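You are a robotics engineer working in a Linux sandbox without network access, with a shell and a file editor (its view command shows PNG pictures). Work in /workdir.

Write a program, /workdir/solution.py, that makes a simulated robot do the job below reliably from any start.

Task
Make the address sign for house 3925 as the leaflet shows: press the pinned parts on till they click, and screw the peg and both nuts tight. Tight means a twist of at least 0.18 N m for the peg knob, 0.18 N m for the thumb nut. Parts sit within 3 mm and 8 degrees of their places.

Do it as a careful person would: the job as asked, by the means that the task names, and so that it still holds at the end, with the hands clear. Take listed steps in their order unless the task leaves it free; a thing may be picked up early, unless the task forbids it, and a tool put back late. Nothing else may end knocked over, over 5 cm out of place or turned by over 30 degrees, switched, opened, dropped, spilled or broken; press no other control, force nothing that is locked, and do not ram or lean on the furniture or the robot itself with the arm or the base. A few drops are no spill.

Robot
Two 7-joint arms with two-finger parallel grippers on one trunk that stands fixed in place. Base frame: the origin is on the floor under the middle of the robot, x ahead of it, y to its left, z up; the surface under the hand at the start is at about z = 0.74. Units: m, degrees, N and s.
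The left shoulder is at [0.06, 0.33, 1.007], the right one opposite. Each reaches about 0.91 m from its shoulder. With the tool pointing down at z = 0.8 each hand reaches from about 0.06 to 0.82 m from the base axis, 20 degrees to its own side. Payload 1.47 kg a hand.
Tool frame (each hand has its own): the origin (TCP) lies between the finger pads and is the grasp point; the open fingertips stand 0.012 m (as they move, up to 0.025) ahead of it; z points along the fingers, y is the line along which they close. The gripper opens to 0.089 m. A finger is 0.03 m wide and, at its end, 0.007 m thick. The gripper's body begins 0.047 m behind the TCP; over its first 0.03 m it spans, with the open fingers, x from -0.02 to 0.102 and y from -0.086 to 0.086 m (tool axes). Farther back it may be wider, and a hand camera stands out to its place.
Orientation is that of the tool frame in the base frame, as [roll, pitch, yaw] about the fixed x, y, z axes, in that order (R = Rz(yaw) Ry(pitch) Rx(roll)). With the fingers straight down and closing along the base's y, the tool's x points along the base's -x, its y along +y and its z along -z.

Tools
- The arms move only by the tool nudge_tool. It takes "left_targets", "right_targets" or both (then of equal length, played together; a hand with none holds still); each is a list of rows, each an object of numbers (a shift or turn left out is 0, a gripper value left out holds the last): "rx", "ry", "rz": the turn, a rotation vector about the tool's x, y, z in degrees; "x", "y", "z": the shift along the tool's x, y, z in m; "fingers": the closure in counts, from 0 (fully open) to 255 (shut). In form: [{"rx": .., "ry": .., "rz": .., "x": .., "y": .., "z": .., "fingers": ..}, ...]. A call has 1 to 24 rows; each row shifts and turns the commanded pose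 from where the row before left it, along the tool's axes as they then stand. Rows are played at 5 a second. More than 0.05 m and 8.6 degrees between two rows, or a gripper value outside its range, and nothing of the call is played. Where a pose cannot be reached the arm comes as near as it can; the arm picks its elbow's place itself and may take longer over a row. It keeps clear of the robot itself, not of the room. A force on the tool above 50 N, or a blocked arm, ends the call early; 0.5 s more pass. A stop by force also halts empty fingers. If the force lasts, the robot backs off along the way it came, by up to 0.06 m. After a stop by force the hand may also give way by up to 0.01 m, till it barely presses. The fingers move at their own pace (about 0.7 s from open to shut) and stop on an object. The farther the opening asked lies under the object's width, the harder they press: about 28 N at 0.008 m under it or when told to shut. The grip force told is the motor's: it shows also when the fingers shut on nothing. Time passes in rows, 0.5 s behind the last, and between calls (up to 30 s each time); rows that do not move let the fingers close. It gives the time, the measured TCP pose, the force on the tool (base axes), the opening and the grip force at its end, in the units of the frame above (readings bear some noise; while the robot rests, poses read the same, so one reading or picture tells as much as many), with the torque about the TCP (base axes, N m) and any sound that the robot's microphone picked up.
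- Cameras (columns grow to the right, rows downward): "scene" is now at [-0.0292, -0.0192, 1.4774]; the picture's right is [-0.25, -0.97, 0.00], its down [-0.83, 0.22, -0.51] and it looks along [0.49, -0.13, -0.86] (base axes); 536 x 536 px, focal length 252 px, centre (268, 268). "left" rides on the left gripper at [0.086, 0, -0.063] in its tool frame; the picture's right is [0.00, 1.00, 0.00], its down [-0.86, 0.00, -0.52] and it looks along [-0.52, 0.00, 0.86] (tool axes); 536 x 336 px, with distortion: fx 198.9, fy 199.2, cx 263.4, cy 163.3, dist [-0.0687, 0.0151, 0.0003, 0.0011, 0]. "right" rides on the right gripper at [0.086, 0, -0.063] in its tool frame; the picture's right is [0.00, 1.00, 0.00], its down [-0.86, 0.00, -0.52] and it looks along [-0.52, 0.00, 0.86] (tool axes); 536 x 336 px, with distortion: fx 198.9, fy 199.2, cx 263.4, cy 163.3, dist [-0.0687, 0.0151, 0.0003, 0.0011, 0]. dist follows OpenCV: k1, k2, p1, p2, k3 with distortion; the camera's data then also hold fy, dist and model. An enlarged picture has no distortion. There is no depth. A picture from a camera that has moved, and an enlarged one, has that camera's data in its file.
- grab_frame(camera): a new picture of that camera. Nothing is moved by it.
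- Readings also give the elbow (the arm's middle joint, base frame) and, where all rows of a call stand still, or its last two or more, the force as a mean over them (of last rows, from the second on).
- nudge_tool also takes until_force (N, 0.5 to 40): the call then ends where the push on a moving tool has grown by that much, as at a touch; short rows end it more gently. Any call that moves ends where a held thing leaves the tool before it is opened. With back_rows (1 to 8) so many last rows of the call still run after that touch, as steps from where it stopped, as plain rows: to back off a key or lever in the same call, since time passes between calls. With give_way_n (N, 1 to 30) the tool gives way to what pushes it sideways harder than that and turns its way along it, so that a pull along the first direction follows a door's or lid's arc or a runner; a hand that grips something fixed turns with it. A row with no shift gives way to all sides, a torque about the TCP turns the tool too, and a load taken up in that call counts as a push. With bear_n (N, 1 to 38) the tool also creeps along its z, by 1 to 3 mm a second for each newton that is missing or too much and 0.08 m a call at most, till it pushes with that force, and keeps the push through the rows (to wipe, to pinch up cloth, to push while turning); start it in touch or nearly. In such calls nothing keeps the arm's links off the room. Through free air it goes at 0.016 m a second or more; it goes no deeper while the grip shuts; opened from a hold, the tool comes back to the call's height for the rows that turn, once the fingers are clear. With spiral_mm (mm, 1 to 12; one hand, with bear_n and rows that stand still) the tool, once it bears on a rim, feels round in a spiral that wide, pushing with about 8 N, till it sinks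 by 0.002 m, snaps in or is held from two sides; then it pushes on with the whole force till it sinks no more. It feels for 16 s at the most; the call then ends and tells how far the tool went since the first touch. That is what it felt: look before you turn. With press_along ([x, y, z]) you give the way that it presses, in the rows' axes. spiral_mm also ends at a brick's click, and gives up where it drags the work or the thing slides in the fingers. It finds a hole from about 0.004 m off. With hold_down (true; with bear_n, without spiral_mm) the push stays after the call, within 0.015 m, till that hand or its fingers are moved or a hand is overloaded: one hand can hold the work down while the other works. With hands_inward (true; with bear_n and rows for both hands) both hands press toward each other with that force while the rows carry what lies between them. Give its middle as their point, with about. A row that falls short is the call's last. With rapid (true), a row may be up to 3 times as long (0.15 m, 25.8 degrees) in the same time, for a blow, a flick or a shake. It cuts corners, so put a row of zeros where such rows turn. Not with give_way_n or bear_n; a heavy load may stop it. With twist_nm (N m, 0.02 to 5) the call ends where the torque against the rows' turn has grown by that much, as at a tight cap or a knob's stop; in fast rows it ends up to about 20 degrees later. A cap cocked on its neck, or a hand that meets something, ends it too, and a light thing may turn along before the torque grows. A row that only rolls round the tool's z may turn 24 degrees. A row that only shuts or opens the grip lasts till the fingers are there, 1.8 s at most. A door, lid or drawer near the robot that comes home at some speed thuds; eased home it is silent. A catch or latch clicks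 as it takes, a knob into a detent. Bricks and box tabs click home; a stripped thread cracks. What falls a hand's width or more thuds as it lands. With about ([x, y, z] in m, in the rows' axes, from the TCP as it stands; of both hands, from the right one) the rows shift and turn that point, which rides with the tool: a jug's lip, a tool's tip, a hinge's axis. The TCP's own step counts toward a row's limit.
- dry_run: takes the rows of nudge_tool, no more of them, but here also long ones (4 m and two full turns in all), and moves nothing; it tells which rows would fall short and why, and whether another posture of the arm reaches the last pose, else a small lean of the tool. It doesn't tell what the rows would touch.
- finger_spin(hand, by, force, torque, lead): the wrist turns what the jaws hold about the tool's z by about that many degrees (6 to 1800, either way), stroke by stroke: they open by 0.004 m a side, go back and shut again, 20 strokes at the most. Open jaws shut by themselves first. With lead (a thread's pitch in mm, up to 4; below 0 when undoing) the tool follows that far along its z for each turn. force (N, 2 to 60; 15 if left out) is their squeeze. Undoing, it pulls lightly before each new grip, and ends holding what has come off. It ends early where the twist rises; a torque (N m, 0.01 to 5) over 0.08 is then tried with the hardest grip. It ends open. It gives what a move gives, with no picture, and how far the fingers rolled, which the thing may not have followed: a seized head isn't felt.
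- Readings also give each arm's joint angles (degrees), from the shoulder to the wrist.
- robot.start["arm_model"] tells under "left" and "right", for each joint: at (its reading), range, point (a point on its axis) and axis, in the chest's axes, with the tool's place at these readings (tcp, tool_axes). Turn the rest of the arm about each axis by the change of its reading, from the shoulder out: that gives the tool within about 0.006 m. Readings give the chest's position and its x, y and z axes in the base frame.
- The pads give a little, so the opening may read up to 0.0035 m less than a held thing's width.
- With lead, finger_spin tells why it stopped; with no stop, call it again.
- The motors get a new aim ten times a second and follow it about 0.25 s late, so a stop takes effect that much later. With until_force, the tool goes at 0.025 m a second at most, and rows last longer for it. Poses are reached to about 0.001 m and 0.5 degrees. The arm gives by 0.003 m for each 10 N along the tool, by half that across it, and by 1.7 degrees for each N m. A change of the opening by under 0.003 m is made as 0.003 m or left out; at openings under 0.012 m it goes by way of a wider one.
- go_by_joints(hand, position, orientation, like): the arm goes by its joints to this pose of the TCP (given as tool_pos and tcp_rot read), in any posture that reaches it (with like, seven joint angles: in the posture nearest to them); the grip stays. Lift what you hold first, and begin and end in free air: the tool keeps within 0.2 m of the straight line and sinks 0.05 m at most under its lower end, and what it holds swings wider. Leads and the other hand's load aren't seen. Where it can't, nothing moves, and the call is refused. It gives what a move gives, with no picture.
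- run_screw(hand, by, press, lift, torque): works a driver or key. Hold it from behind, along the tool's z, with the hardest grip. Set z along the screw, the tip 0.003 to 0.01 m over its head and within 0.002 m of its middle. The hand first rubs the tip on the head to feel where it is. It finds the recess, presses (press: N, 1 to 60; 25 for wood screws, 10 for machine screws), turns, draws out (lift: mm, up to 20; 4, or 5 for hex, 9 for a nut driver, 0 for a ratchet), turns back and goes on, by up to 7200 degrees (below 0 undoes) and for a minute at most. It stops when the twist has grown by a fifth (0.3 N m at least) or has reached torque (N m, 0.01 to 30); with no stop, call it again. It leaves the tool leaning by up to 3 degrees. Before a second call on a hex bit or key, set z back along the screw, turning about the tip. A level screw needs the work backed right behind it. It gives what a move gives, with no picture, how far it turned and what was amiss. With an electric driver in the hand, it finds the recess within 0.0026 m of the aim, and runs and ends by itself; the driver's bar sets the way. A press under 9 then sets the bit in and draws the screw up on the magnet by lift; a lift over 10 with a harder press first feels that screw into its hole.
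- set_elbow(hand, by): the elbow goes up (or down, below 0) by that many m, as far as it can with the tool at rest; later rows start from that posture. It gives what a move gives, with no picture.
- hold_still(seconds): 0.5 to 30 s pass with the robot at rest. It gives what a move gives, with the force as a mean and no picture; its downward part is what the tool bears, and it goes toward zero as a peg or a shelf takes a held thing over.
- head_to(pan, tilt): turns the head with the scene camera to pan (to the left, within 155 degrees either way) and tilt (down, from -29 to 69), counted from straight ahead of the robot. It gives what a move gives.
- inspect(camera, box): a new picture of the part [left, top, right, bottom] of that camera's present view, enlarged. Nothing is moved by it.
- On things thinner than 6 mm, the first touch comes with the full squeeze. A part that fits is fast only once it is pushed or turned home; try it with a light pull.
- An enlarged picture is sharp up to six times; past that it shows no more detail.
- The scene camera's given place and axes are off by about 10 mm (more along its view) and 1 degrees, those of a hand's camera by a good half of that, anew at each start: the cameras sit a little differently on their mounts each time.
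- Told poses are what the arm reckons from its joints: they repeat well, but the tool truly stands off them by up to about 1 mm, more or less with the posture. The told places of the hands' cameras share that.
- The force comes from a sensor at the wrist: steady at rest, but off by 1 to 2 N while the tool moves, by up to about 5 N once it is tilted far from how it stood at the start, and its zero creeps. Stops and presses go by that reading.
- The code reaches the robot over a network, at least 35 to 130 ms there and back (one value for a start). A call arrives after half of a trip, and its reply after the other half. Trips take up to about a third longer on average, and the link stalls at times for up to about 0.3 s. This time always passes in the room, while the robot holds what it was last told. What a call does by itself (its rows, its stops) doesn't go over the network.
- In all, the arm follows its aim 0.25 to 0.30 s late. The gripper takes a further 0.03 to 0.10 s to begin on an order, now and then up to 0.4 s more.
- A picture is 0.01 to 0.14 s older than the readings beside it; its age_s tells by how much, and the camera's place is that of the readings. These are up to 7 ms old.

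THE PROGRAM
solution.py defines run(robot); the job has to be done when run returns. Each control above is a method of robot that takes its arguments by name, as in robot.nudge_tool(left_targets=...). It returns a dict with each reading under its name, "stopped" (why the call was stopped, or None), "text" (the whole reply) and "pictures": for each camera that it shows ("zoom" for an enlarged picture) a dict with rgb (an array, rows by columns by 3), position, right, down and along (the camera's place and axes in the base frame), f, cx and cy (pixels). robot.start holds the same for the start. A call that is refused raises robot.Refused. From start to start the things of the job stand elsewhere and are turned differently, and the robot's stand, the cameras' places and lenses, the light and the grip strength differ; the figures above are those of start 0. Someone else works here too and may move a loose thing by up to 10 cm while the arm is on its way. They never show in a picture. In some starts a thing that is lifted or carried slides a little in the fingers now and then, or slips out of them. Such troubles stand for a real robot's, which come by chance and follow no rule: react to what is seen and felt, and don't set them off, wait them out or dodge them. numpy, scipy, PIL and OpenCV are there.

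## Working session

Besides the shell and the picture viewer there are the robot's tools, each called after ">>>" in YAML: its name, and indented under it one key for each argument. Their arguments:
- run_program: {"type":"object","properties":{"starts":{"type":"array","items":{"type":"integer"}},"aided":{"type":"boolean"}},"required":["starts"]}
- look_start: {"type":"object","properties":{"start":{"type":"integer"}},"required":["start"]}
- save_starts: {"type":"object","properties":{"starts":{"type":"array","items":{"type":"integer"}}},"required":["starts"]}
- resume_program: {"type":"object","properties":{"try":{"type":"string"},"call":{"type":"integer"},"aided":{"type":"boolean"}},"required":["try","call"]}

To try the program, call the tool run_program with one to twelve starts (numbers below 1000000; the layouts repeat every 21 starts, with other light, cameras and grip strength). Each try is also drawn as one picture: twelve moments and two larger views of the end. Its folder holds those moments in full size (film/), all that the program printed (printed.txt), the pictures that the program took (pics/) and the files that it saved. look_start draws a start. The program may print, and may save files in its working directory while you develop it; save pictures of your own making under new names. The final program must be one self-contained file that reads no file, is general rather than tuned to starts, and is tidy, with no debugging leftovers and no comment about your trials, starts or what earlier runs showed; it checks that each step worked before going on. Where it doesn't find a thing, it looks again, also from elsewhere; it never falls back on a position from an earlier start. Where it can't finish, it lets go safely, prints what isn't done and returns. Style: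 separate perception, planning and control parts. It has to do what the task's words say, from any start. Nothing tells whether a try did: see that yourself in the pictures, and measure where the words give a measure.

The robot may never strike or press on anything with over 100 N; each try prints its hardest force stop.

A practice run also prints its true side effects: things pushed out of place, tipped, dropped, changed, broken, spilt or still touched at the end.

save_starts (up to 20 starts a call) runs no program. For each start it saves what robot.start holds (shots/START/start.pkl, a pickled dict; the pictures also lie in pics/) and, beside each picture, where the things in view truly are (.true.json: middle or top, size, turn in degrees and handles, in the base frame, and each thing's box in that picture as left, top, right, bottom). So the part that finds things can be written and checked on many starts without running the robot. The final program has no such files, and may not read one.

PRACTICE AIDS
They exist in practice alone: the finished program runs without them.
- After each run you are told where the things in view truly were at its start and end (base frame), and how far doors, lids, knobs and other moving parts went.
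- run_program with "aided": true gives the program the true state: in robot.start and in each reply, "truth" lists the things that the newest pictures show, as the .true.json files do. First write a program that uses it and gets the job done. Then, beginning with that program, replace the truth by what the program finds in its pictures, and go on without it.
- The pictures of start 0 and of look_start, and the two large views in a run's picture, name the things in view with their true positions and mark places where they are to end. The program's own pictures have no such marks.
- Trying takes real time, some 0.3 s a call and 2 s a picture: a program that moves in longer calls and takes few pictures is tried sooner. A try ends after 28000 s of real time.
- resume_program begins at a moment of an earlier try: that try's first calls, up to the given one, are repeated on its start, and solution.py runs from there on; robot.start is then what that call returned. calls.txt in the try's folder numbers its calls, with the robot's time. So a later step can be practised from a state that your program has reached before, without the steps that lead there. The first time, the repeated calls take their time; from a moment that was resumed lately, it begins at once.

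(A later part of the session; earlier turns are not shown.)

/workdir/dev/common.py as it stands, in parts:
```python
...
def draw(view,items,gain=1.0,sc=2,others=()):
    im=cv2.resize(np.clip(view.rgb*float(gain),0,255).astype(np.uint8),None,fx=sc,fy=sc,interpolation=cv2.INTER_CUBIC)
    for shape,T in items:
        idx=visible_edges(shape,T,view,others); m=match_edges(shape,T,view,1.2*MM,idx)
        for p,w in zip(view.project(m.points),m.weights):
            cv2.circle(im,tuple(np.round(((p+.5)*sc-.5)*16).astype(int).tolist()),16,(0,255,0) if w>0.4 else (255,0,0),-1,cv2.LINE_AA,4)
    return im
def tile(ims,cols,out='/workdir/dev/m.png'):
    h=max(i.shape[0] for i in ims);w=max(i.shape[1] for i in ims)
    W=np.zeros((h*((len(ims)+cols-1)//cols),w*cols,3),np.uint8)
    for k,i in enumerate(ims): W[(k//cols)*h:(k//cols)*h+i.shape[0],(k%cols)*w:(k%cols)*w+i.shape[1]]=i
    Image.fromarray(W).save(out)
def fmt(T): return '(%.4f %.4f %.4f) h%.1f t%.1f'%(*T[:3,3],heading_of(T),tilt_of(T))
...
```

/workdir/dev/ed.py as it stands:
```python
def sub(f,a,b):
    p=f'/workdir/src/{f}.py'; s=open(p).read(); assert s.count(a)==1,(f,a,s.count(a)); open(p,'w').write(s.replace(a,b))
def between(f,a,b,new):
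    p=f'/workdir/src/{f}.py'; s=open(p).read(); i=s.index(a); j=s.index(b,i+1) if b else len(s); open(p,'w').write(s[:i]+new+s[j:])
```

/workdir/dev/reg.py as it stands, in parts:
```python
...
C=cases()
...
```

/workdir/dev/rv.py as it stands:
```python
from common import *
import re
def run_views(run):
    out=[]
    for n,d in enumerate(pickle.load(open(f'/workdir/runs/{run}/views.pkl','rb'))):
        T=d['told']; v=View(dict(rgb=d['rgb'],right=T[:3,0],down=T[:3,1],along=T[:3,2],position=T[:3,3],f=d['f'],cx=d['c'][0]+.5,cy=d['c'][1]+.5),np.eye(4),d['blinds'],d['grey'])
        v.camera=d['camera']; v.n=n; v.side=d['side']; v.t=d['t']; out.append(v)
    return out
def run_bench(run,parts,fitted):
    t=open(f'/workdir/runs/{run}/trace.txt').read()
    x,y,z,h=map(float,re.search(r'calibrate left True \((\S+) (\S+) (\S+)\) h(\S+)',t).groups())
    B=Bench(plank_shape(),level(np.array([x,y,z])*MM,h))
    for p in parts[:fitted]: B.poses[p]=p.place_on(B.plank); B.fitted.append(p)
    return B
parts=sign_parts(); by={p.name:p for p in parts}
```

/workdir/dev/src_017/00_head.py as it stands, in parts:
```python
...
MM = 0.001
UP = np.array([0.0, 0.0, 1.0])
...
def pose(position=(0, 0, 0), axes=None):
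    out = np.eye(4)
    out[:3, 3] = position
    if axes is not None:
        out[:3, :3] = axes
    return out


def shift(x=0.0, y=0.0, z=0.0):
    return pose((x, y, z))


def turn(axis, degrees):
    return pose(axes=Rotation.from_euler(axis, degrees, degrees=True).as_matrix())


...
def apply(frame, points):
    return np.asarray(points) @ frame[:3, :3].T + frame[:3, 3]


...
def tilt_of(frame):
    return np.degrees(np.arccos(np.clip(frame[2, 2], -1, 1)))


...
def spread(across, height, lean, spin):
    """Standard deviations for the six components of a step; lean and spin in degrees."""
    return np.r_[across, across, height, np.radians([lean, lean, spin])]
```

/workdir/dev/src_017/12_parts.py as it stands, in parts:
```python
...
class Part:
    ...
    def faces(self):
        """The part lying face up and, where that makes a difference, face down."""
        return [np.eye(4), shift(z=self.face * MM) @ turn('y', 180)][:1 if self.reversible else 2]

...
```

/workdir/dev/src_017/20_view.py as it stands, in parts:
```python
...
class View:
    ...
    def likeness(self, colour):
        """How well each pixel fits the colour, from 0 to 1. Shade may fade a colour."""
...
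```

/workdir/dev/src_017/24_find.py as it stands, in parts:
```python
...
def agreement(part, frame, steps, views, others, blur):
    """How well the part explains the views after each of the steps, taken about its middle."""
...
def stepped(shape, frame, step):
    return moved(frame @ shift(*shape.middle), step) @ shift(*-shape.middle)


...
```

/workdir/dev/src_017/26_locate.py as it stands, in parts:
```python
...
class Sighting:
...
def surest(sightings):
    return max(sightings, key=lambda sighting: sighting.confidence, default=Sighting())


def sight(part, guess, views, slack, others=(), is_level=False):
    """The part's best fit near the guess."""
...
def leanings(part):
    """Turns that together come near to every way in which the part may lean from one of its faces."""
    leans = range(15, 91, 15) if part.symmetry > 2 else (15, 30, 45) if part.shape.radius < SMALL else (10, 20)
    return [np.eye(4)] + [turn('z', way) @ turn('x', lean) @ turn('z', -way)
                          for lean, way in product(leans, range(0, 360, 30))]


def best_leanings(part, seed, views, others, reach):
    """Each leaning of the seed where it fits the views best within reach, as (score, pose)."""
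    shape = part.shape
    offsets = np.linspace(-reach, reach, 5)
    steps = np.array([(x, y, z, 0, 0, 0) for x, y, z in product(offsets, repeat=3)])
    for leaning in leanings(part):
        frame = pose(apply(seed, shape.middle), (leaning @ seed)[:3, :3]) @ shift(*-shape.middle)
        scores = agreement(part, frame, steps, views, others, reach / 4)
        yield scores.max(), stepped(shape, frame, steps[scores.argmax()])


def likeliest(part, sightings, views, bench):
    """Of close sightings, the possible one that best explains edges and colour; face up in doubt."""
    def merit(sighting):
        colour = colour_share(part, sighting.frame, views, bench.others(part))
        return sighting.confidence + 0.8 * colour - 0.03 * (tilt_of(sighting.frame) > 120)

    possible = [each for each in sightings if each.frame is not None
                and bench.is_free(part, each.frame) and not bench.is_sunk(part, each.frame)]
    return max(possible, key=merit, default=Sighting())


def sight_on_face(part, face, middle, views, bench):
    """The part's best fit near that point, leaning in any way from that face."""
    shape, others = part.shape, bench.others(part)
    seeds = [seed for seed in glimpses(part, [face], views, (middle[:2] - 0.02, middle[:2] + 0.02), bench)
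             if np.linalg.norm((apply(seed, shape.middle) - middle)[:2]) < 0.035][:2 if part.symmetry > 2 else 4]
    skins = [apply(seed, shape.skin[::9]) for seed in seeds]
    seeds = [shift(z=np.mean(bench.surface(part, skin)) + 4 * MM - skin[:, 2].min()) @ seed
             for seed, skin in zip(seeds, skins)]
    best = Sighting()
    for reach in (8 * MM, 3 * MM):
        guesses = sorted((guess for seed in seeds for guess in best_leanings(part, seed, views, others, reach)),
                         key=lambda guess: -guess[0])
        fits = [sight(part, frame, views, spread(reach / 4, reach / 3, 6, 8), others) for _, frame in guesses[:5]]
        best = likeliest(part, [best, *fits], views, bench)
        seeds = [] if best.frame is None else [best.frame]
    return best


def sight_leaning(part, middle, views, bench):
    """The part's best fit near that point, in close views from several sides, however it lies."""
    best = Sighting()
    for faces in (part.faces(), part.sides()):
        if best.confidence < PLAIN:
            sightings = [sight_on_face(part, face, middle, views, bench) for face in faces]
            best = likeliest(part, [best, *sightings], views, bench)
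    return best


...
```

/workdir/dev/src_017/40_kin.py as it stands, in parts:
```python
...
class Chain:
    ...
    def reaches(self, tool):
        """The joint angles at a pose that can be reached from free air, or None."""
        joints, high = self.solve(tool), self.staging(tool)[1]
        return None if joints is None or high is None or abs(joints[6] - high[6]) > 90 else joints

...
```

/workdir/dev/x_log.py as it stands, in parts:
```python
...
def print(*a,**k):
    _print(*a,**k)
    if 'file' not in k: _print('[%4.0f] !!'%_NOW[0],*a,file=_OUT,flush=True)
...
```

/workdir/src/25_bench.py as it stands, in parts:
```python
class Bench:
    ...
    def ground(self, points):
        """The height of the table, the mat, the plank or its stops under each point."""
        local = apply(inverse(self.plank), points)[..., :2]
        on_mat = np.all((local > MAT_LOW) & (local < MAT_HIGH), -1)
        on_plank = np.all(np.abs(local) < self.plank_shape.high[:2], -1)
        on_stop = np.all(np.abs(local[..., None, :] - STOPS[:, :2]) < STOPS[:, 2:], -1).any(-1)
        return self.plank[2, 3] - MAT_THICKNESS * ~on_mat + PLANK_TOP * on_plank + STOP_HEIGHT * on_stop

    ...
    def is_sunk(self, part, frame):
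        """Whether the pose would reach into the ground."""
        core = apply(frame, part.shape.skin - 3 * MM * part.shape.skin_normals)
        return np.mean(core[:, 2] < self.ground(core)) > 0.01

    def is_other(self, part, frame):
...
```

```bash
cd /workdir/dev; export OMP_NUM_THREADS=1; python3 - <<'E'
from ed import *
between('26_locate','    best = Sighting()\n    for reach in (8 * MM, 3 * MM):','def sight_leaning','''    best = Sighting()
    for reach in (8 * MM, 3 * MM) if seeds else ():
        guesses = [guess for seed in seeds for guess in best_leanings(part, seed, views, others, reach)]
        fits = [sight(part, frame, views, spread(reach / 4, reach / 3, 6, 8), others) for frame in shortlist(guesses)]
        best = likeliest(part, [best, *fits], views, bench)
        seeds = [surest(fits).frame if best.frame is None else best.frame]
    return best


''')
sub('26_locate','def likeliest(','''def shortlist(guesses):
    """Of (score, pose) pairs, the best few poses and the best one of each steepness."""
    frames = [frame for _, frame in sorted(guesses, key=lambda guess: -guess[0])]
    steepness = [round(tilt_of(frame) / 15) for frame in frames]
    return [frame for k, frame in enumerate(frames) if k < 4 or steepness[k] not in steepness[:k]]


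def likeliest(''')
E
python3 reg.py list | cut -c1-120 | awk '$0 !~ /nut|peg/' | awk '{t=$NF; gsub(/\)/,"",t); if (t+0>6) print}' 
(timeout 560 python3 reg.py 0 2 '#(11|17|18|96|97|101|104|123|146|150|159|160|161|162|164|165|174|182|186|187|207|212|213|214) ' > o1.txt 2>&1 &); timeout 560 python3 reg.py 1 2 '#(11|17|18|96|97|101|104|123|146|150|159|160|161|162|164|165|174|182|186|187|207|212|213|214) ' > o2.txt 2>&1; sleep 15; cat o1.txt o2.txt
```

```text
218
9 014_start18 yellow daisy [18, 19, 20] 0.76 (418.8, -470.6, 753.9, 4.4, 42.5)
14 014_start2 planter frame [12, 13, 14] 0.65 (580.7, -498.6, 751.3, 82.3, 7.8)
20 015_start0 planter frame [12, 13, 14] 0.65 (582.0, -588.3, 752.2, 108.6, 8.4)
21 015_start0 yellow daisy [26, 27, 28] 0.83 (427.0, -476.4, 763.6, 94.9, 179.9)
22 015_start0 yellow daisy [30, 31, 32] 0.71 (426.3, -440.7, 774.7, -160.5, 89.9)
23 015_start0 yellow daisy [34, 35, 36] 0.79 (419.4, -441.3, 763.8, -149.1, 179.9)
24 015_start0 yellow daisy [38, 39, 40] 0.64 (425.5, -442.8, 774.4, -164.8, 90.2)
25 015_start0 yellow daisy [42, 43, 44] 0.74 (419.4, -442.8, 763.8, -170.2, 179.7)
26 015_start0 yellow daisy [46, 47, 48] 0.74 (427.0, -442.1, 774.8, -164.0, 89.9)
27 015_start0 yellow daisy [50, 51, 52] 0.79 (418.0, -442.3, 763.6, -165.0, 180.0)
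28 015_start0 yellow daisy [58, 59, 60] 0.77 (405.9, -427.0, 764.0, 131.5, 179.9)
29 015_start0 yellow daisy [62, 63, 64] 0.7 (413.8, -442.0, 774.7, 56.9, 90.0)
30 015_start0 yellow daisy [66, 67, 68] 0.79 (420.2, -442.5, 763.7, 4.9, 180.0)
31 015_start0 yellow daisy [74, 75, 76] 0.76 (394.9, -399.7, 763.6, -136.2, 179.8)
32 015_start0 yellow daisy [78, 79, 80] 0.7 (424.3, -361.6, 774.6, 20.0, 90.0)
33 015_start0 yellow daisy [82, 83, 84] 0.82 (420.1, -368.6, 763.6, 46.1, 179.8)
34 015_start1 planter frame [12, 13, 14] 0.56 (561.3, -542.7, 750.9, 23.9, 9.9)
36 015_start14 planter frame [12, 13, 14] 0.62 (590.2, -531.7, 753.0, 89.3, 7.3)
37 015_start14 yellow daisy [21, 22, 23] 0.87 (569.9, -413.8, 762.8, 150.7, 179.8)
38 015_start14 yellow daisy [25, 26, 27] 0.72 (432.4, -435.4, 774.1, -91.5, 90.0)
39 015_start14 yellow daisy [29, 30, 31] 0.82 (439.5, -437.4, 763.3, -164.8, 179.9)
40 015_start14 yellow daisy [33, 34, 35] 0.68 (433.4, -430.4, 773.7, -16.6, 90.1)
41 015_start14 yellow daisy [37, 38, 39] 0.74 (439.5, -434.9, 763.4, -153.0, 179.9)
42 015_start14 yellow daisy [41, 42, 43] 0.71 (433.1, -429.8, 773.9, -17.5, 90.0)
43 015_start14 yellow daisy [45, 46, 47] 0.74 (439.6, -435.2, 763.2, 38.3, 179.9)
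44 015_start14 yellow daisy [49, 50, 51] 0.75 (436.3, -426.3, 774.2, 162.6, 89.9)
45 015_start14 yellow daisy [53, 54, 55] 0.77 (439.3, -434.6, 762.9, -118.2, 179.9)
46 015_start14 yellow daisy [57, 58, 59] 0.77 (445.0, -435.8, 774.2, 52.1, 90.0)
47 015_start14 yellow daisy [61, 62, 63] 0.8 (439.1, -436.4, 762.9, -120.0, 179.9)
48 015_start14 yellow daisy [65, 66, 67] 0.72 (445.5, -437.7, 774.3, 86.7, 90.0)
49 015_start14 yellow daisy [69, 70, 71] 0.76 (439.5, -435.1, 762.6, 143.1, 179.6)
50 015_start14 yellow daisy [73, 74, 75] 0.63 (444.9, -432.3, 773.8, -20.0, 89.5)
56 015_start4 planter frame [12, 13, 14] 0.58 (685.3, -476.0, 754.2, -145.4, 10.6)
57 015_start4 upper slat [21, 22, 23] 0.65 (652.5, -247.9, 773.3, 165.0, 11.1)
61 015_start5 yellow daisy [18, 19, 20] 0.81 (540.2, -483.4, 757.5, 177.1, 152.2)
62 015_start5 yellow daisy [22, 23, 24] 0.83 (528.1, -443.1, 769.2, -138.2, 179.9)
63 015_start5 yellow daisy [26, 27, 28] 0.74 (527.5, -439.6, 763.7, -22.7, 179.9)
64 015_start5 yellow daisy [30, 31, 32] 0.83 (527.4, -439.8, 763.5, 20.8, 179.9)
65 015_start5 yellow daisy [34, 35, 36] 0.75 (527.4, -439.6, 763.5, -43.7, 179.8)
66 015_start5 yellow daisy [38, 39, 40] 0.71 (545.5, -420.6, 774.5, 162.1, 90.1)
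67 015_start5 yellow daisy [42, 43, 44] 0.76 (539.8, -387.3, 763.5, 175.9, 179.9)
68 015_start5 yellow daisy [50, 51, 52] 0.8 (519.4, -356.3, 763.6, -164.1, 179.7)
69 015_start5 yellow daisy [54, 55, 56] 0.73 (537.2, -377.7, 774.6, 56.7, 90.0)
70 015_start5 yellow daisy [58, 59, 60] 0.8 (540.7, -385.7, 764.0, -9.1, 179.8)
71 015_start5 yellow daisy [62, 63, 64] 0.71 (533.7, -380.7, 774.6, 91.3, 89.9)
72 015_start5 yellow daisy [66, 67, 68] 0.83 (540.5, -385.4, 763.6, 15.1, 179.8)
73 015_start5 yellow daisy [70, 71, 72] 0.71 (533.7, -379.7, 774.5, 16.7, 90.0)
74 015_start5 yellow daisy [74, 75, 76] 0.8 (539.6, -384.9, 763.7, -23.5, 179.9)
76 016_start26 yellow daisy [18, 19, 20] 0.82 (539.5, -479.2, 748.7, 3.0, 27.5)
81 016_start27 planter frame [12, 13, 14] 0.56 (552.8, -474.8, 753.8, 16.7, 14.1)
110 016_start3 digit five [63, 64, 65] 0.23 (632.0, -39.0, 782.2, 179.5, 31.7)
112 016_start30 planter frame [12, 13, 14] 0.62 (650.7, -527.4, 754.5, 121.1, 6.7)
119 016_start32 yellow daisy [22, 23, 24] 0.76 (499.0, -478.4, 749.9, 18.1, 30.1)
128 016_start35 planter frame [12, 13, 14] 0.55 (591.1, -529.8, 754.2, 90.0, 7.3)
137 016_start38 planter frame [12, 13, 14] 0.6 (584.7, -578.5, 753.9, -61.3, 8.1)
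141 017_start21 planter frame [12, 13, 14] 0.61 (583.0, -589.0, 752.6, 108.5, 8.5)
151 017_start22 planter frame [12, 13, 14] 0.59 (561.1, -542.1, 751.5, 24.0, 10.0)
154 017_start23 planter frame [12, 13, 14] 0.61 (580.0, -499.0, 751.1, 82.4, 7.8)
167 017_start25 planter frame [12, 13, 14] 0.58 (683.8, -475.0, 753.0, -145.6, 11.0)
178 017_start3 digit five [50, 51, 52] 0.45 (322.2, 15.6, 759.6, -167.6, 83.7)
179 017_start3 digit five [57, 58, 59] 0.92 (460.9, 37.5, 774.1, 3.1, 90.0)
201 017_start39 yellow daisy [18, 19, 20] 0.18 (630.5, -637.6, 769.2, 85.3, 113.6)
202 017_start39 yellow daisy [25, 26, 27] 0.78 (419.1, -470.3, 753.5, 4.5, 42.4)
215 017_start40 planter frame [12, 13, 14] 0.62 (560.3, -558.4, 749.5, -149.8, 7.8)
 11 014_start18  near thumb nut  was 0.69 (309.3, -147.2, 743.9, 29.0, 36.4)     now 0.69 (0.3093 -0.1472 0.7439) h29.9 t36.4          15s 
 17 014_start2   far thumb nut   was 0.72 (409.5, 148.0, 744.4, -5.9, 36.9)      now 0.72 (0.4095 0.1480 0.7444) h17.6 t36.9           18s 
 18 014_start2   far thumb nut   was 0.70 (410.6, 148.2, 744.5, 16.2, 38.9)      now 0.70 (0.4106 0.1483 0.7445) h20.9 t39.0           14s 
 96 016_start29  far thumb nut   was 0.49 (399.0, 170.8, 759.5, 4.3, 145.1)      now 0.67 (0.4099 0.1708 0.7447) h26.4 t37.9           15s <<<
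 97 016_start29  far thumb nut   was 0.64 (450.7, 198.4, 772.7, -47.3, 179.0)    now 0.64 (0.4507 0.1984 0.7727) h-55.6 t179.0         15s 
101 016_start29  far thumb nut   was 0.64 (541.8, 304.3, 769.5, -141.2, 89.8)    now 0.64 (0.5418 0.3043 0.7695) h-141.2 t89.8         17s 
104 016_start3   near thumb nut  was 0.70 (499.7, 160.3, 768.9, 134.6, 90.0)     now 0.69 (0.4997 0.1603 0.7689) h-60.9 t90.0          17s 
123 016_start32  far thumb nut   was 0.71 (408.3, -78.4, 743.9, -10.8, 35.7)     now 0.70 (0.4083 -0.0784 0.7439) h24.3 t35.7          16s 
146 017_start21  far thumb nut   was 0.00 None                                   now 0.00 None                                         16s 
150 017_start21  far thumb nut   was 0.00 None                                   now 0.00 None                                         16s 
159 017_start23  far thumb nut   was 0.47 (397.8, 148.2, 758.5, -3.0, 145.5)     now 0.72 (0.4085 0.1481 0.7438) h16.5 t36.5           17s <<<
160 017_start23  far thumb nut   was 0.00 None                                   now 0.21 (0.6270 -0.2193 0.7905) h12.5 t91.1          17s 
161 017_start23  far thumb nut   was 0.46 (397.9, 148.1, 758.3, -4.2, 145.4)     now 0.70 (0.4085 0.1482 0.7436) h7.2 t36.1            15s <<<
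162 017_start23  far thumb nut   was 0.00 None                                   now 0.00 None                                         18s 
164 017_start23  far thumb nut   was 0.49 (397.8, 148.2, 758.6, 18.8, 145.7)     now 0.74 (0.4084 0.1482 0.7438) h7.5 t36.3            14s <<<
165 017_start23  far thumb nut   was 0.61 (477.2, 172.0, 768.1, -13.5, 90.6)     now 0.63 (0.4771 0.1719 0.7677) h-40.6 t88.5          17s 
174 017_start3   near thumb nut  was 0.68 (483.8, 161.3, 769.2, 169.9, 90.0)     now 0.68 (0.4838 0.1613 0.7692) h10.1 t90.0           16s 
182 017_start3   peg knob        was 0.70 (394.2, 141.3, 761.2, 7.0, 70.6)       now 0.70 (0.3942 0.1413 0.7612) h1.4 t70.6            17s 
186 017_start3   far thumb nut   was 0.66 (491.4, 153.0, 772.7, -19.3, 179.3)    now 0.67 (0.4914 0.1530 0.7728) h-3.6 t179.6          15s 
187 017_start3   far thumb nut   was 0.65 (489.1, 145.9, 768.9, -176.4, 89.9)    now 0.65 (0.4891 0.1459 0.7689) h-1.7 t89.8           21s 
207 017_start39  far thumb nut   was 0.00 None                                   now 0.71 (0.3089 -0.1472 0.7437) h33.3 t36.2          16s <<<
212 017_start39  far thumb nut   was 0.50 (298.2, -147.0, 758.7, 4.3, 145.4)     now 0.49 (0.2982 -0.1470 0.7587) h43.9 t145.4         16s 
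213 017_start39  far thumb nut   was 0.50 (298.3, -147.1, 758.6, -2.6, 145.6)    now 0.73 (0.3090 -0.1471 0.7439) h25.4 t36.4          18s <<<
214 017_start39  far thumb nut   was 0.68 (374.3, -63.6, 770.4, -26.4, 103.2)    now 0.67 (0.3743 -0.0636 0.7705) h-24.4 t103.1        19s 
```

```bash
cd /workdir/dev; export OMP_NUM_THREADS=1; cat > t43.py <<'E'
from reg import *
import common
_s=common.sight
for i in map(int,sys.argv[1:]):
    run,name,ns,conf,res,poses=C[i]
    V=run_views(run); B=run_bench(run,parts,0); p=by[name]; vs=[V[n] for n in ns]
    spot=vs[0].blinds[0][0][:3,3]-(0.11+p.shape.radius/3)*UP; print(i,'spot',spot)
    def ss(part,g,*a,**k):
        s=_s(part,g,*a,**k); core=apply(s.frame,p.shape.skin-3*MM*p.shape.skin_normals); d=B.ground(core)-core[:,2]
        print('  ',fmt(g),'->',fmt(s.frame),'%.2f'%s.confidence,B.is_sunk(p,s.frame),'%.3f %.1f'%(np.mean(d>0),d.max()*1000)); return s
    common.sight=ss
    common.sight_on_face(p,p.faces()[0],spot,vs,B)
E
timeout 500 python3 t43.py 146 212; sed -n 1,60p ../src/10_shape.py | head -0; grep -n "skin" ../src/10_shape.py
```

```text
146 spot [ 0.3563 -0.0328  0.7527]
   (0.3539 -0.0312 0.7377) h12.0 t0.0 -> (0.3529 -0.0318 0.7423) h26.5 t8.8 0.44 True 0.061 10.4
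   (0.3516 -0.0312 0.7380) h12.0 t15.0 -> (0.3514 -0.0322 0.7433) h16.1 t21.8 0.47 True 0.072 12.8
   (0.3519 -0.0300 0.7380) h12.0 t15.0 -> (0.3515 -0.0307 0.7433) h8.5 t23.0 0.43 True 0.067 12.5
   (0.3528 -0.0292 0.7380) h12.0 t15.0 -> (0.3528 -0.0322 0.7426) h4.6 t10.3 0.43 True 0.062 10.7
   (0.3517 -0.0273 0.7389) h12.0 t30.0 -> (0.3511 -0.0307 0.7432) h27.9 t25.6 0.43 True 0.068 10.8
   (0.3485 -0.0281 0.7444) h12.0 t45.0 -> (0.3524 -0.0288 0.7428) h11.6 t27.4 0.38 True 0.075 12.0
   (0.3462 -0.0312 0.7462) h12.0 t60.0 -> (0.3496 -0.0315 0.7440) h0.8 t34.3 0.44 True 0.062 11.8
   (0.3465 -0.0269 0.7484) h12.0 t75.0 -> (0.3477 -0.0305 0.7451) h21.6 t50.0 0.35 True 0.042 11.4
   (0.3490 -0.0312 0.7587) h12.0 t90.0 -> (0.3493 -0.0323 0.7603) h20.4 t91.7 0.33 True 0.019 5.6
   (0.3602 -0.0322 0.7445) h15.6 t38.2 -> (0.3596 -0.0321 0.7438) h25.0 t36.2 0.72 True 0.016 7.4
   (0.3496 -0.0312 0.7428) h17.7 t35.4 -> (0.3503 -0.0314 0.7436) h19.0 t29.4 0.44 True 0.065 12.2
   (0.3496 -0.0332 0.7429) h14.7 t35.8 -> (0.3505 -0.0331 0.7430) h21.9 t27.8 0.43 True 0.072 12.8
   (0.3494 -0.0322 0.7445) h16.2 t36.8 -> (0.3504 -0.0324 0.7433) h30.5 t28.9 0.44 True 0.065 11.3
   (0.3525 -0.0303 0.7416) h18.5 t18.5 -> (0.3509 -0.0314 0.7435) h23.9 t25.2 0.45 True 0.071 11.0
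   (0.3536 -0.0322 0.7412) h16.0 t6.9 -> (0.3514 -0.0324 0.7432) h22.0 t21.9 0.47 True 0.073 12.8
   (0.3618 -0.0322 0.7462) h15.5 t53.2 -> (0.3596 -0.0321 0.7438) h16.5 t36.2 0.73 True 0.022 7.3
   (0.3645 -0.0322 0.7482) h15.3 t68.2 -> (0.3596 -0.0321 0.7437) h25.9 t36.2 0.72 True 0.016 7.5
   (0.3480 -0.0322 0.7534) h17.3 t111.8 -> (0.3491 -0.0321 0.7584) h17.0 t146.3 0.48 True 0.039 5.5
   (0.3466 -0.0394 0.7512) h0.7 t87.3 -> (0.3492 -0.0362 0.7429) h11.1 t45.5 0.35 True 0.096 12.9
212 spot [ 0.3053 -0.1478  0.7454]
   (0.3009 -0.1450 0.7406) h6.0 t15.0 -> (0.3023 -0.1450 0.7424) h-13.1 t15.5 0.42 True 0.017 10.4
   (0.3006 -0.1462 0.7406) h6.0 t15.0 -> (0.3010 -0.1472 0.7428) h2.8 t19.4 0.46 True 0.020 8.5
   (0.3029 -0.1462 0.7403) h6.0 t0.0 -> (0.3027 -0.1467 0.7422) h13.5 t5.9 0.44 True 0.014 9.6
   (0.2985 -0.1462 0.7415) h6.0 t30.0 -> (0.3006 -0.1465 0.7430) h5.5 t23.4 0.44 True 0.020 9.4
   (0.2975 -0.1431 0.7430) h6.0 t45.0 -> (0.3006 -0.1447 0.7431) h14.4 t26.1 0.41 True 0.020 8.7
   (0.2952 -0.1462 0.7448) h6.0 t60.0 -> (0.2995 -0.1461 0.7433) h-5.6 t29.5 0.43 True 0.014 8.8
   (0.2903 -0.1462 0.7430) h6.0 t75.0 -> (0.2973 -0.1447 0.7448) h-6.8 t46.5 0.40 False 0.010 9.6
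   (0.3078 -0.1462 0.7452) h6.0 t90.0 -> (0.3101 -0.1485 0.7531) h-5.3 t109.8 0.31 True 0.044 3.3
   (0.3007 -0.1466 0.7425) h-9.2 t17.8 -> (0.3005 -0.1467 0.7433) h-11.2 t22.6 0.45 True 0.019 8.9
   (0.2991 -0.1447 0.7435) h-4.9 t32.6 -> (0.3001 -0.1457 0.7430) h22.9 t25.8 0.41 True 0.015 7.4
   (0.2991 -0.1479 0.7432) h-14.8 t29.7 -> (0.3005 -0.1474 0.7430) h-24.4 t22.8 0.46 True 0.019 7.1
   (0.2988 -0.1456 0.7434) h-8.0 t31.9 -> (0.3003 -0.1448 0.7431) h-21.8 t27.3 0.41 True 0.017 8.3
   (0.2973 -0.1463 0.7445) h-12.9 t43.5 -> (0.2995 -0.1456 0.7432) h-25.3 t29.8 0.43 False 0.010 7.5
   (0.2973 -0.1432 0.7456) h-0.6 t52.8 -> (0.3002 -0.1452 0.7430) h6.1 t26.4 0.41 True 0.017 8.1
   (0.2975 -0.1448 0.7573) h9.6 t135.3 -> (0.2982 -0.1470 0.7587) h43.9 t145.4 0.49 False 0.000 -0.8
   (0.2936 -0.1459 0.7463) h-17.5 t69.1 -> (0.3000 -0.1466 0.7433) h-33.5 t26.9 0.45 False 0.010 6.9
   (0.2972 -0.1456 0.7552) h-55.3 t118.6 -> (0.2982 -0.1470 0.7587) h-39.7 t145.4 0.50 False 0.000 -0.6
   (0.2931 -0.1463 0.7501) h-32.0 t94.0 -> (0.2938 -0.1447 0.7471) h-40.5 t65.4 0.36 True 0.014 2.1
   (0.2934 -0.1461 0.7520) h-42.0 t106.5 -> (0.2983 -0.1471 0.7588) h-21.1 t145.0 0.49 False 0.005 2.8
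57:    """A part as perception and planning need it: edge samples, skin samples and a filled grid.
72:        self.skin, self.skin_normals = self._cover(max(step, 2.0) * MM)
73:        self.skin_coloured = self.matter(self.skin) == 1
```

```bash
cd /workdir/dev; export OMP_NUM_THREADS=1; cat > t44.py <<'E'
from reg import *
import common
for i in (146,212):
    run,name,ns,conf,res,poses=C[i]
    V=run_views(run); B=run_bench(run,parts,0); p=by[name]; vs=[V[n] for n in ns]
    spot=vs[0].blinds[0][0][:3,3]-(0.11+p.shape.radius/3)*UP
    mid={146:(.3544,-.0321,.7509),212:(.3036,-.147,.7511)}[i]
    for tilt in (-45,-36,-30,-15,0,15,30):
        row=[]
        for dz in (0,-.004):
          g=pose(np.array(mid)+[0,0,dz],turn('y',tilt)[:3,:3])@shift(*-p.shape.middle)
          for blur in (2,1):
            a=agreement(p,g,np.zeros((1,6)),vs,[],blur*MM)[0]
            keep=[v.cache['brass'] for v in vs]
            for v in vs: v.cache['brass']=np.full_like(v.cache['brass'],.4)
            e=agreement(p,g,np.zeros((1,6)),vs,[],blur*MM)[0]
            for v,k in zip(vs,keep): v.cache['brass']=k
            row.append('e%.2f c%.2f'%(e,a-e))
        print(i,tilt,row)
    if i==212:
        g=pose(np.array(mid),turn('y',-36)[:3,:3])@shift(*-p.shape.middle)
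        ims=[draw(v,[(p.shape,g)],sc=1) for v in vs]+[np.repeat((v.likeness('brass')*255).astype(np.uint8)[...,None],3,2) for v in vs]
        tile([cv2.resize(x,(420,264)) for x in ims],3)
E
timeout 500 python3 t44.py
```

```text
146 -45 ['e2.97 c0.52', 'e2.50 c0.52', 'e2.81 c0.50', 'e2.00 c0.50']
146 -36 ['e3.32 c0.50', 'e3.24 c0.50', 'e3.04 c0.50', 'e1.96 c0.50']
146 -30 ['e3.27 c0.46', 'e2.81 c0.46', 'e3.06 c0.50', 'e1.89 c0.50']
146 -15 ['e3.25 c0.41', 'e2.52 c0.41', 'e3.32 c0.45', 'e2.02 c0.45']
146 0 ['e3.39 c0.44', 'e2.53 c0.44', 'e3.71 c0.47', 'e2.43 c0.47']
146 15 ['e3.52 c0.43', 'e2.70 c0.43', 'e3.52 c0.45', 'e2.22 c0.45']
146 30 ['e3.53 c0.46', 'e2.75 c0.46', 'e3.52 c0.46', 'e2.26 c0.46']
212 -45 ['e2.75 c0.49', 'e2.28 c0.49', 'e2.30 c0.45', 'e1.57 c0.45']
212 -36 ['e2.90 c0.45', 'e2.85 c0.45', 'e2.48 c0.46', 'e1.52 c0.46']
212 -30 ['e3.01 c0.43', 'e2.50 c0.43', 'e2.57 c0.47', 'e1.53 c0.47']
212 -15 ['e2.90 c0.39', 'e2.17 c0.39', 'e2.80 c0.43', 'e1.63 c0.43']
212 0 ['e3.03 c0.41', 'e2.27 c0.41', 'e3.16 c0.45', 'e2.06 c0.45']
212 15 ['e3.12 c0.39', 'e2.37 c0.39', 'e2.99 c0.40', 'e1.89 c0.40']
212 30 ['e3.06 c0.41', 'e2.36 c0.41', 'e2.66 c0.43', 'e1.64 c0.43']
```

View /workdir/dev/m.png

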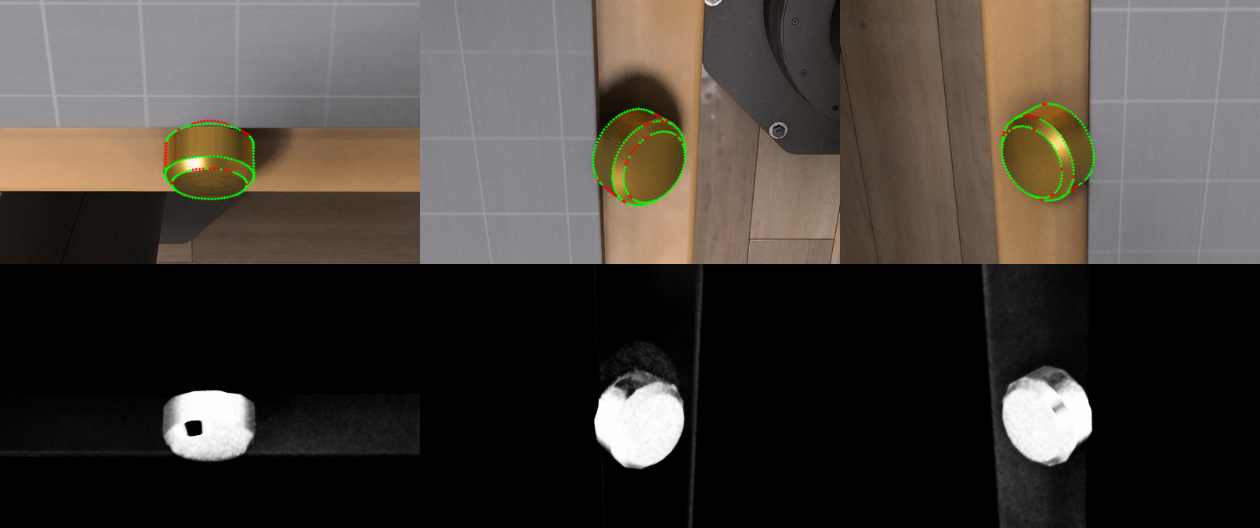

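```bash
cd /workdir/dev; export OMP_NUM_THREADS=1; python3 - <<'E'
from ed import *
sub('25_bench','''        """Whether the pose would reach into the ground."""
        core = apply(frame, part.shape.skin - 3 * MM * part.shape.skin_normals)
        return np.mean(core[:, 2] < self.ground(core)) > 0.01
''','''        """Whether the pose would reach well into the ground, from above or from the side of a step."""
        skin = apply(frame, part.shape.skin)
        ground = np.min([self.ground(skin + (x, y, 0)) for x, y in product((-4 * MM, 4 * MM), repeat=2)], 0)
        return np.mean(skin[:, 2] < ground - 3 * MM) > 0.01
''')
between('26_locate','def best_leanings','def shortlist','''def best_leanings(part, seed, views, others, reaches):
    """Each leaning of the seed where it fits the views best, sought within each reach in turn, as (score, pose)."""
    shape = part.shape
    grid = np.array([(x, y, z, 0, 0, 0) for x, y, z in product(np.linspace(-1, 1, 5), repeat=3)])
    for leaning in leanings(part):
        frame = pose(apply(seed, shape.middle), (leaning @ seed)[:3, :3]) @ shift(*-shape.middle)
        for reach in reaches:
            scores = agreement(part, frame, reach * grid, views, others, reach / 4)
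            frame = stepped(shape, frame, reach * grid[scores.argmax()])
        yield scores.max(), frame


''')
between('26_locate','    for reach in (8 * MM, 3 * MM) if seeds','def sight_leaning','''    for reaches in ((8 * MM, 3 * MM), (3 * MM,)) if seeds else ():
        guesses = [guess for seed in seeds for guess in best_leanings(part, seed, views, others, reaches)]
        slack = spread(reaches[0] / 4, reaches[0] / 3, 6, 8)
        fits = [sight(part, frame, views, slack, others) for frame in shortlist(guesses)]
        best = likeliest(part, [best, *fits], views, bench)
        seeds = [surest(fits).frame if best.frame is None else best.frame]
    return best


''')
E
timeout 200 python3 t43.py 146 212 | cut -c1-130
F='#(11|17|96|97|101|123|150|159|161|165|174|182|186|207|213|214) '
(timeout 350 python3 reg.py 0 2 "$F" > o1.txt 2>&1 &); timeout 350 python3 reg.py 1 2 "$F" > o2.txt 2>&1; sleep 15; cat o1.txt o2.txt
```

```text
146 spot [ 0.3563 -0.0328  0.7527]
   (0.3584 -0.0327 0.7429) h12.0 t30.0 -> (0.3596 -0.0321 0.7438) h2.6 t36.2 0.72 False 0.022 7.3
   (0.3495 -0.0327 0.7429) h12.0 t30.0 -> (0.3513 -0.0321 0.7433) h8.8 t23.2 0.51 False 0.075 13.2
   (0.3617 -0.0327 0.7443) h12.0 t45.0 -> (0.3596 -0.0320 0.7438) h6.9 t36.2 0.72 False 0.024 7.4
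   (0.3501 -0.0349 0.7429) h12.0 t30.0 -> (0.3513 -0.0326 0.7433) h-4.8 t22.8 0.48 False 0.072 13.0
   (0.3516 -0.0327 0.7410) h12.0 t15.0 -> (0.3522 -0.0322 0.7428) h4.8 t15.0 0.44 False 0.067 11.6
   (0.3539 -0.0327 0.7392) h12.0 t0.0 -> (0.3537 -0.0314 0.7417) h13.4 t6.0 0.41 False 0.065 10.3
   (0.3472 -0.0365 0.7462) h12.0 t60.0 -> (0.3507 -0.0333 0.7430) h-2.2 t28.1 0.42 False 0.071 12.7
   (0.3443 -0.0312 0.7474) h12.0 t75.0 -> (0.3490 -0.0307 0.7446) h2.9 t39.1 0.42 False 0.053 10.8
   (0.3490 -0.0312 0.7587) h12.0 t90.0 -> (0.3493 -0.0323 0.7603) h20.4 t91.7 0.33 False 0.019 5.6
   (0.3596 -0.0320 0.7438) h6.9 t36.2 -> (0.3597 -0.0320 0.7438) h8.7 t36.3 0.72 False 0.024 7.4
   (0.3508 -0.0320 0.7428) h6.9 t23.8 -> (0.3512 -0.0320 0.7432) h18.5 t23.4 0.49 False 0.076 13.1
   (0.3488 -0.0320 0.7441) h6.9 t38.8 -> (0.3505 -0.0321 0.7435) h12.9 t28.1 0.47 False 0.070 12.3
   (0.3576 -0.0320 0.7412) h6.9 t21.2 -> (0.3596 -0.0321 0.7438) h-5.5 t36.2 0.72 False 0.022 7.4
   (0.3553 -0.0320 0.7406) h6.9 t6.2 -> (0.3530 -0.0321 0.7423) h3.6 t8.6 0.43 False 0.060 10.6
   (0.3472 -0.0320 0.7457) h6.8 t53.8 -> (0.3496 -0.0310 0.7438) h-15.4 t34.2 0.42 False 0.062 11.9
   (0.3616 -0.0320 0.7562) h7.2 t126.2 -> (0.3599 -0.0327 0.7587) h6.4 t143.8 0.36 False 0.042 10.2
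   (0.3612 -0.0320 0.7527) h7.1 t111.2 -> (0.3598 -0.0324 0.7582) h13.8 t144.2 0.33 False 0.045 10.6
   (0.3633 -0.0268 0.7462) h-7.4 t68.9 -> (0.3596 -0.0321 0.7438) h-44.7 t36.2 0.71 False 0.019 2.6
   (0.3632 -0.0320 0.7504) h7.1 t96.2 -> (0.3600 -0.0329 0.7582) h4.9 t142.7 0.36 False 0.047 10.7
212 spot [ 0.3053 -0.1478  0.7454]
   (0.3074 -0.1477 0.7430) h6.0 t30.0 -> (0.3088 -0.1470 0.7439) h-2.6 t36.3 0.70 False 0.002 0.1
   (0.3107 -0.1462 0.7444) h6.0 t45.0 -> (0.3089 -0.1470 0.7439) h12.8 t36.4 0.70 False 0.002 0.5
   (0.3044 -0.1462 0.7403) h6.0 t0.0 -> (0.3028 -0.1464 0.7421) h25.7 t6.0 0.44 False 0.010 9.4
   (0.3022 -0.1423 0.7430) h6.0 t30.0 -> (0.3021 -0.1428 0.7422) h6.4 t28.5 0.36 False 0.024 11.3
   (0.3056 -0.1482 0.7406) h6.0 t15.0 -> (0.3036 -0.1490 0.7417) h6.5 t15.2 0.40 False 0.019 10.0
   (0.2952 -0.1477 0.7463) h6.0 t60.0 -> (0.2977 -0.1454 0.7443) h0.8 t43.0 0.40 False 0.009 9.0
   (0.2918 -0.1462 0.7460) h6.0 t75.0 -> (0.2986 -0.1458 0.7439) h-0.6 t35.7 0.39 False 0.010 8.5
   (0.3078 -0.1477 0.7422) h6.0 t90.0 -> (0.3100 -0.1480 0.7501) h-6.8 t107.5 0.30 True 0.159 6.0
   (0.3089 -0.1470 0.7439) h12.8 t36.4 -> (0.3089 -0.1470 0.7439) h25.2 t36.4 0.70 False 0.001 0.5
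   (0.3022 -0.1470 0.7423) h13.0 t8.6 -> (0.3027 -0.1462 0.7423) h25.0 t7.2 0.45 False 0.010 9.2
   (0.3071 -0.1480 0.7430) h15.3 t24.5 -> (0.3089 -0.1470 0.7439) h26.2 t36.4 0.71 False 0.001 0.5
   (0.3000 -0.1470 0.7429) h13.0 t23.6 -> (0.3006 -0.1474 0.7429) h34.5 t22.0 0.46 False 0.010 6.0
   (0.3089 -0.1452 0.7441) h7.9 t38.8 -> (0.3089 -0.1470 0.7439) h-2.8 t36.4 0.70 False 0.002 0.1
   (0.3046 -0.1470 0.7407) h12.9 t6.4 -> (0.3029 -0.1459 0.7421) h30.0 t7.7 0.44 False 0.007 6.8
   (0.2964 -0.1470 0.7458) h13.1 t53.6 -> (0.2993 -0.1458 0.7432) h3.9 t30.5 0.44 False 0.012 8.4
   (0.3108 -0.1470 0.7563) h12.3 t126.4 -> (0.3089 -0.1468 0.7581) h1.0 t147.1 0.34 False 0.014 9.4
   (0.3104 -0.1470 0.7528) h12.4 t111.4 -> (0.3089 -0.1478 0.7582) h-0.2 t146.6 0.33 False 0.011 8.8
   (0.3039 -0.1370 0.7454) h-14.4 t72.4 -> (0.3013 -0.1371 0.7435) h16.6 t66.4 0.33 True 0.159 9.6
   (0.3089 -0.1398 0.7510) h-23.5 t89.7 -> (0.3126 -0.1414 0.7519) h-41.1 t97.1 0.35 False 0.044 4.2
 11 014_start18  near thumb nut  was 0.69 (309.3, -147.2, 743.9, 29.0, 36.4)     now 0.69 (0.3093 -0.1472 0.7439) h30.9 t36.4          26s 
 17 014_start2   far thumb nut   was 0.72 (409.5, 148.0, 744.4, -5.9, 36.9)      now 0.72 (0.4095 0.1480 0.7444) h16.0 t36.9           22s 
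 96 016_start29  far thumb nut   was 0.49 (399.0, 170.8, 759.5, 4.3, 145.1)      now 0.67 (0.4099 0.1707 0.7447) h12.3 t37.9           22s <<<
 97 016_start29  far thumb nut   was 0.64 (450.7, 198.4, 772.7, -47.3, 179.0)    now 0.64 (0.4507 0.1984 0.7727) h-39.2 t178.8         22s 
101 016_start29  far thumb nut   was 0.64 (541.8, 304.3, 769.5, -141.2, 89.8)    now 0.64 (0.5418 0.3043 0.7695) h5.5 t89.8            28s 
123 016_start32  far thumb nut   was 0.71 (408.3, -78.4, 743.9, -10.8, 35.7)     now 0.70 (0.4083 -0.0784 0.7439) h28.8 t35.7          22s 
150 017_start21  far thumb nut   was 0.00 None                                   now 0.19 (0.6630 -0.6616 0.7560) h-8.3 t161.9         23s 
159 017_start23  far thumb nut   was 0.47 (397.8, 148.2, 758.5, -3.0, 145.5)     now 0.71 (0.4084 0.1481 0.7438) h15.0 t36.5           20s <<<
161 017_start23  far thumb nut   was 0.46 (397.9, 148.1, 758.3, -4.2, 145.4)     now 0.70 (0.4085 0.1483 0.7436) h14.6 t36.1           23s <<<
165 017_start23  far thumb nut   was 0.61 (477.2, 172.0, 768.1, -13.5, 90.6)     now 0.64 (0.4772 0.1719 0.7677) h-22.5 t88.3          23s 
174 017_start3   near thumb nut  was 0.68 (483.8, 161.3, 769.2, 169.9, 90.0)     now 0.68 (0.4838 0.1613 0.7692) h7.9 t90.0            26s 
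182 017_start3   peg knob        was 0.70 (394.2, 141.3, 761.2, 7.0, 70.6)       now 0.70 (0.3942 0.1413 0.7612) h1.9 t70.6            28s 
186 017_start3   far thumb nut   was 0.66 (491.4, 153.0, 772.7, -19.3, 179.3)    now 0.66 (0.4914 0.1530 0.7727) h-21.6 t179.3         22s 
207 017_start39  far thumb nut   was 0.00 None                                   now 0.72 (0.3090 -0.1472 0.7438) h30.1 t36.3          21s <<<
213 017_start39  far thumb nut   was 0.50 (298.3, -147.1, 758.6, -2.6, 145.6)    now 0.73 (0.3090 -0.1471 0.7439) h29.2 t36.5          20s <<<
214 017_start39  far thumb nut   was 0.68 (374.3, -63.6, 770.4, -26.4, 103.2)    now 0.67 (0.3743 -0.0636 0.7704) h-41.8 t103.2        22s 
```

```bash
cd /workdir/dev
export OMP_NUM_THREADS=1; F='#(?!(2[4-9]|3[0-3]|4[0-9]|50|6[5-9]|7[0-4]) )'; (python3 reg.py 0 2 "$F" > r1.txt 2>&1 & python3 reg.py 1 2 "$F" > r2.txt 2>&1; wait); grep -h '<<<' r1.txt r2.txt; wc -l r1.txt r2.txt
```

```text
Still running in the background as job /tmp/bash_jobs.1000/91df4a6eef14 (pid 7996).
```

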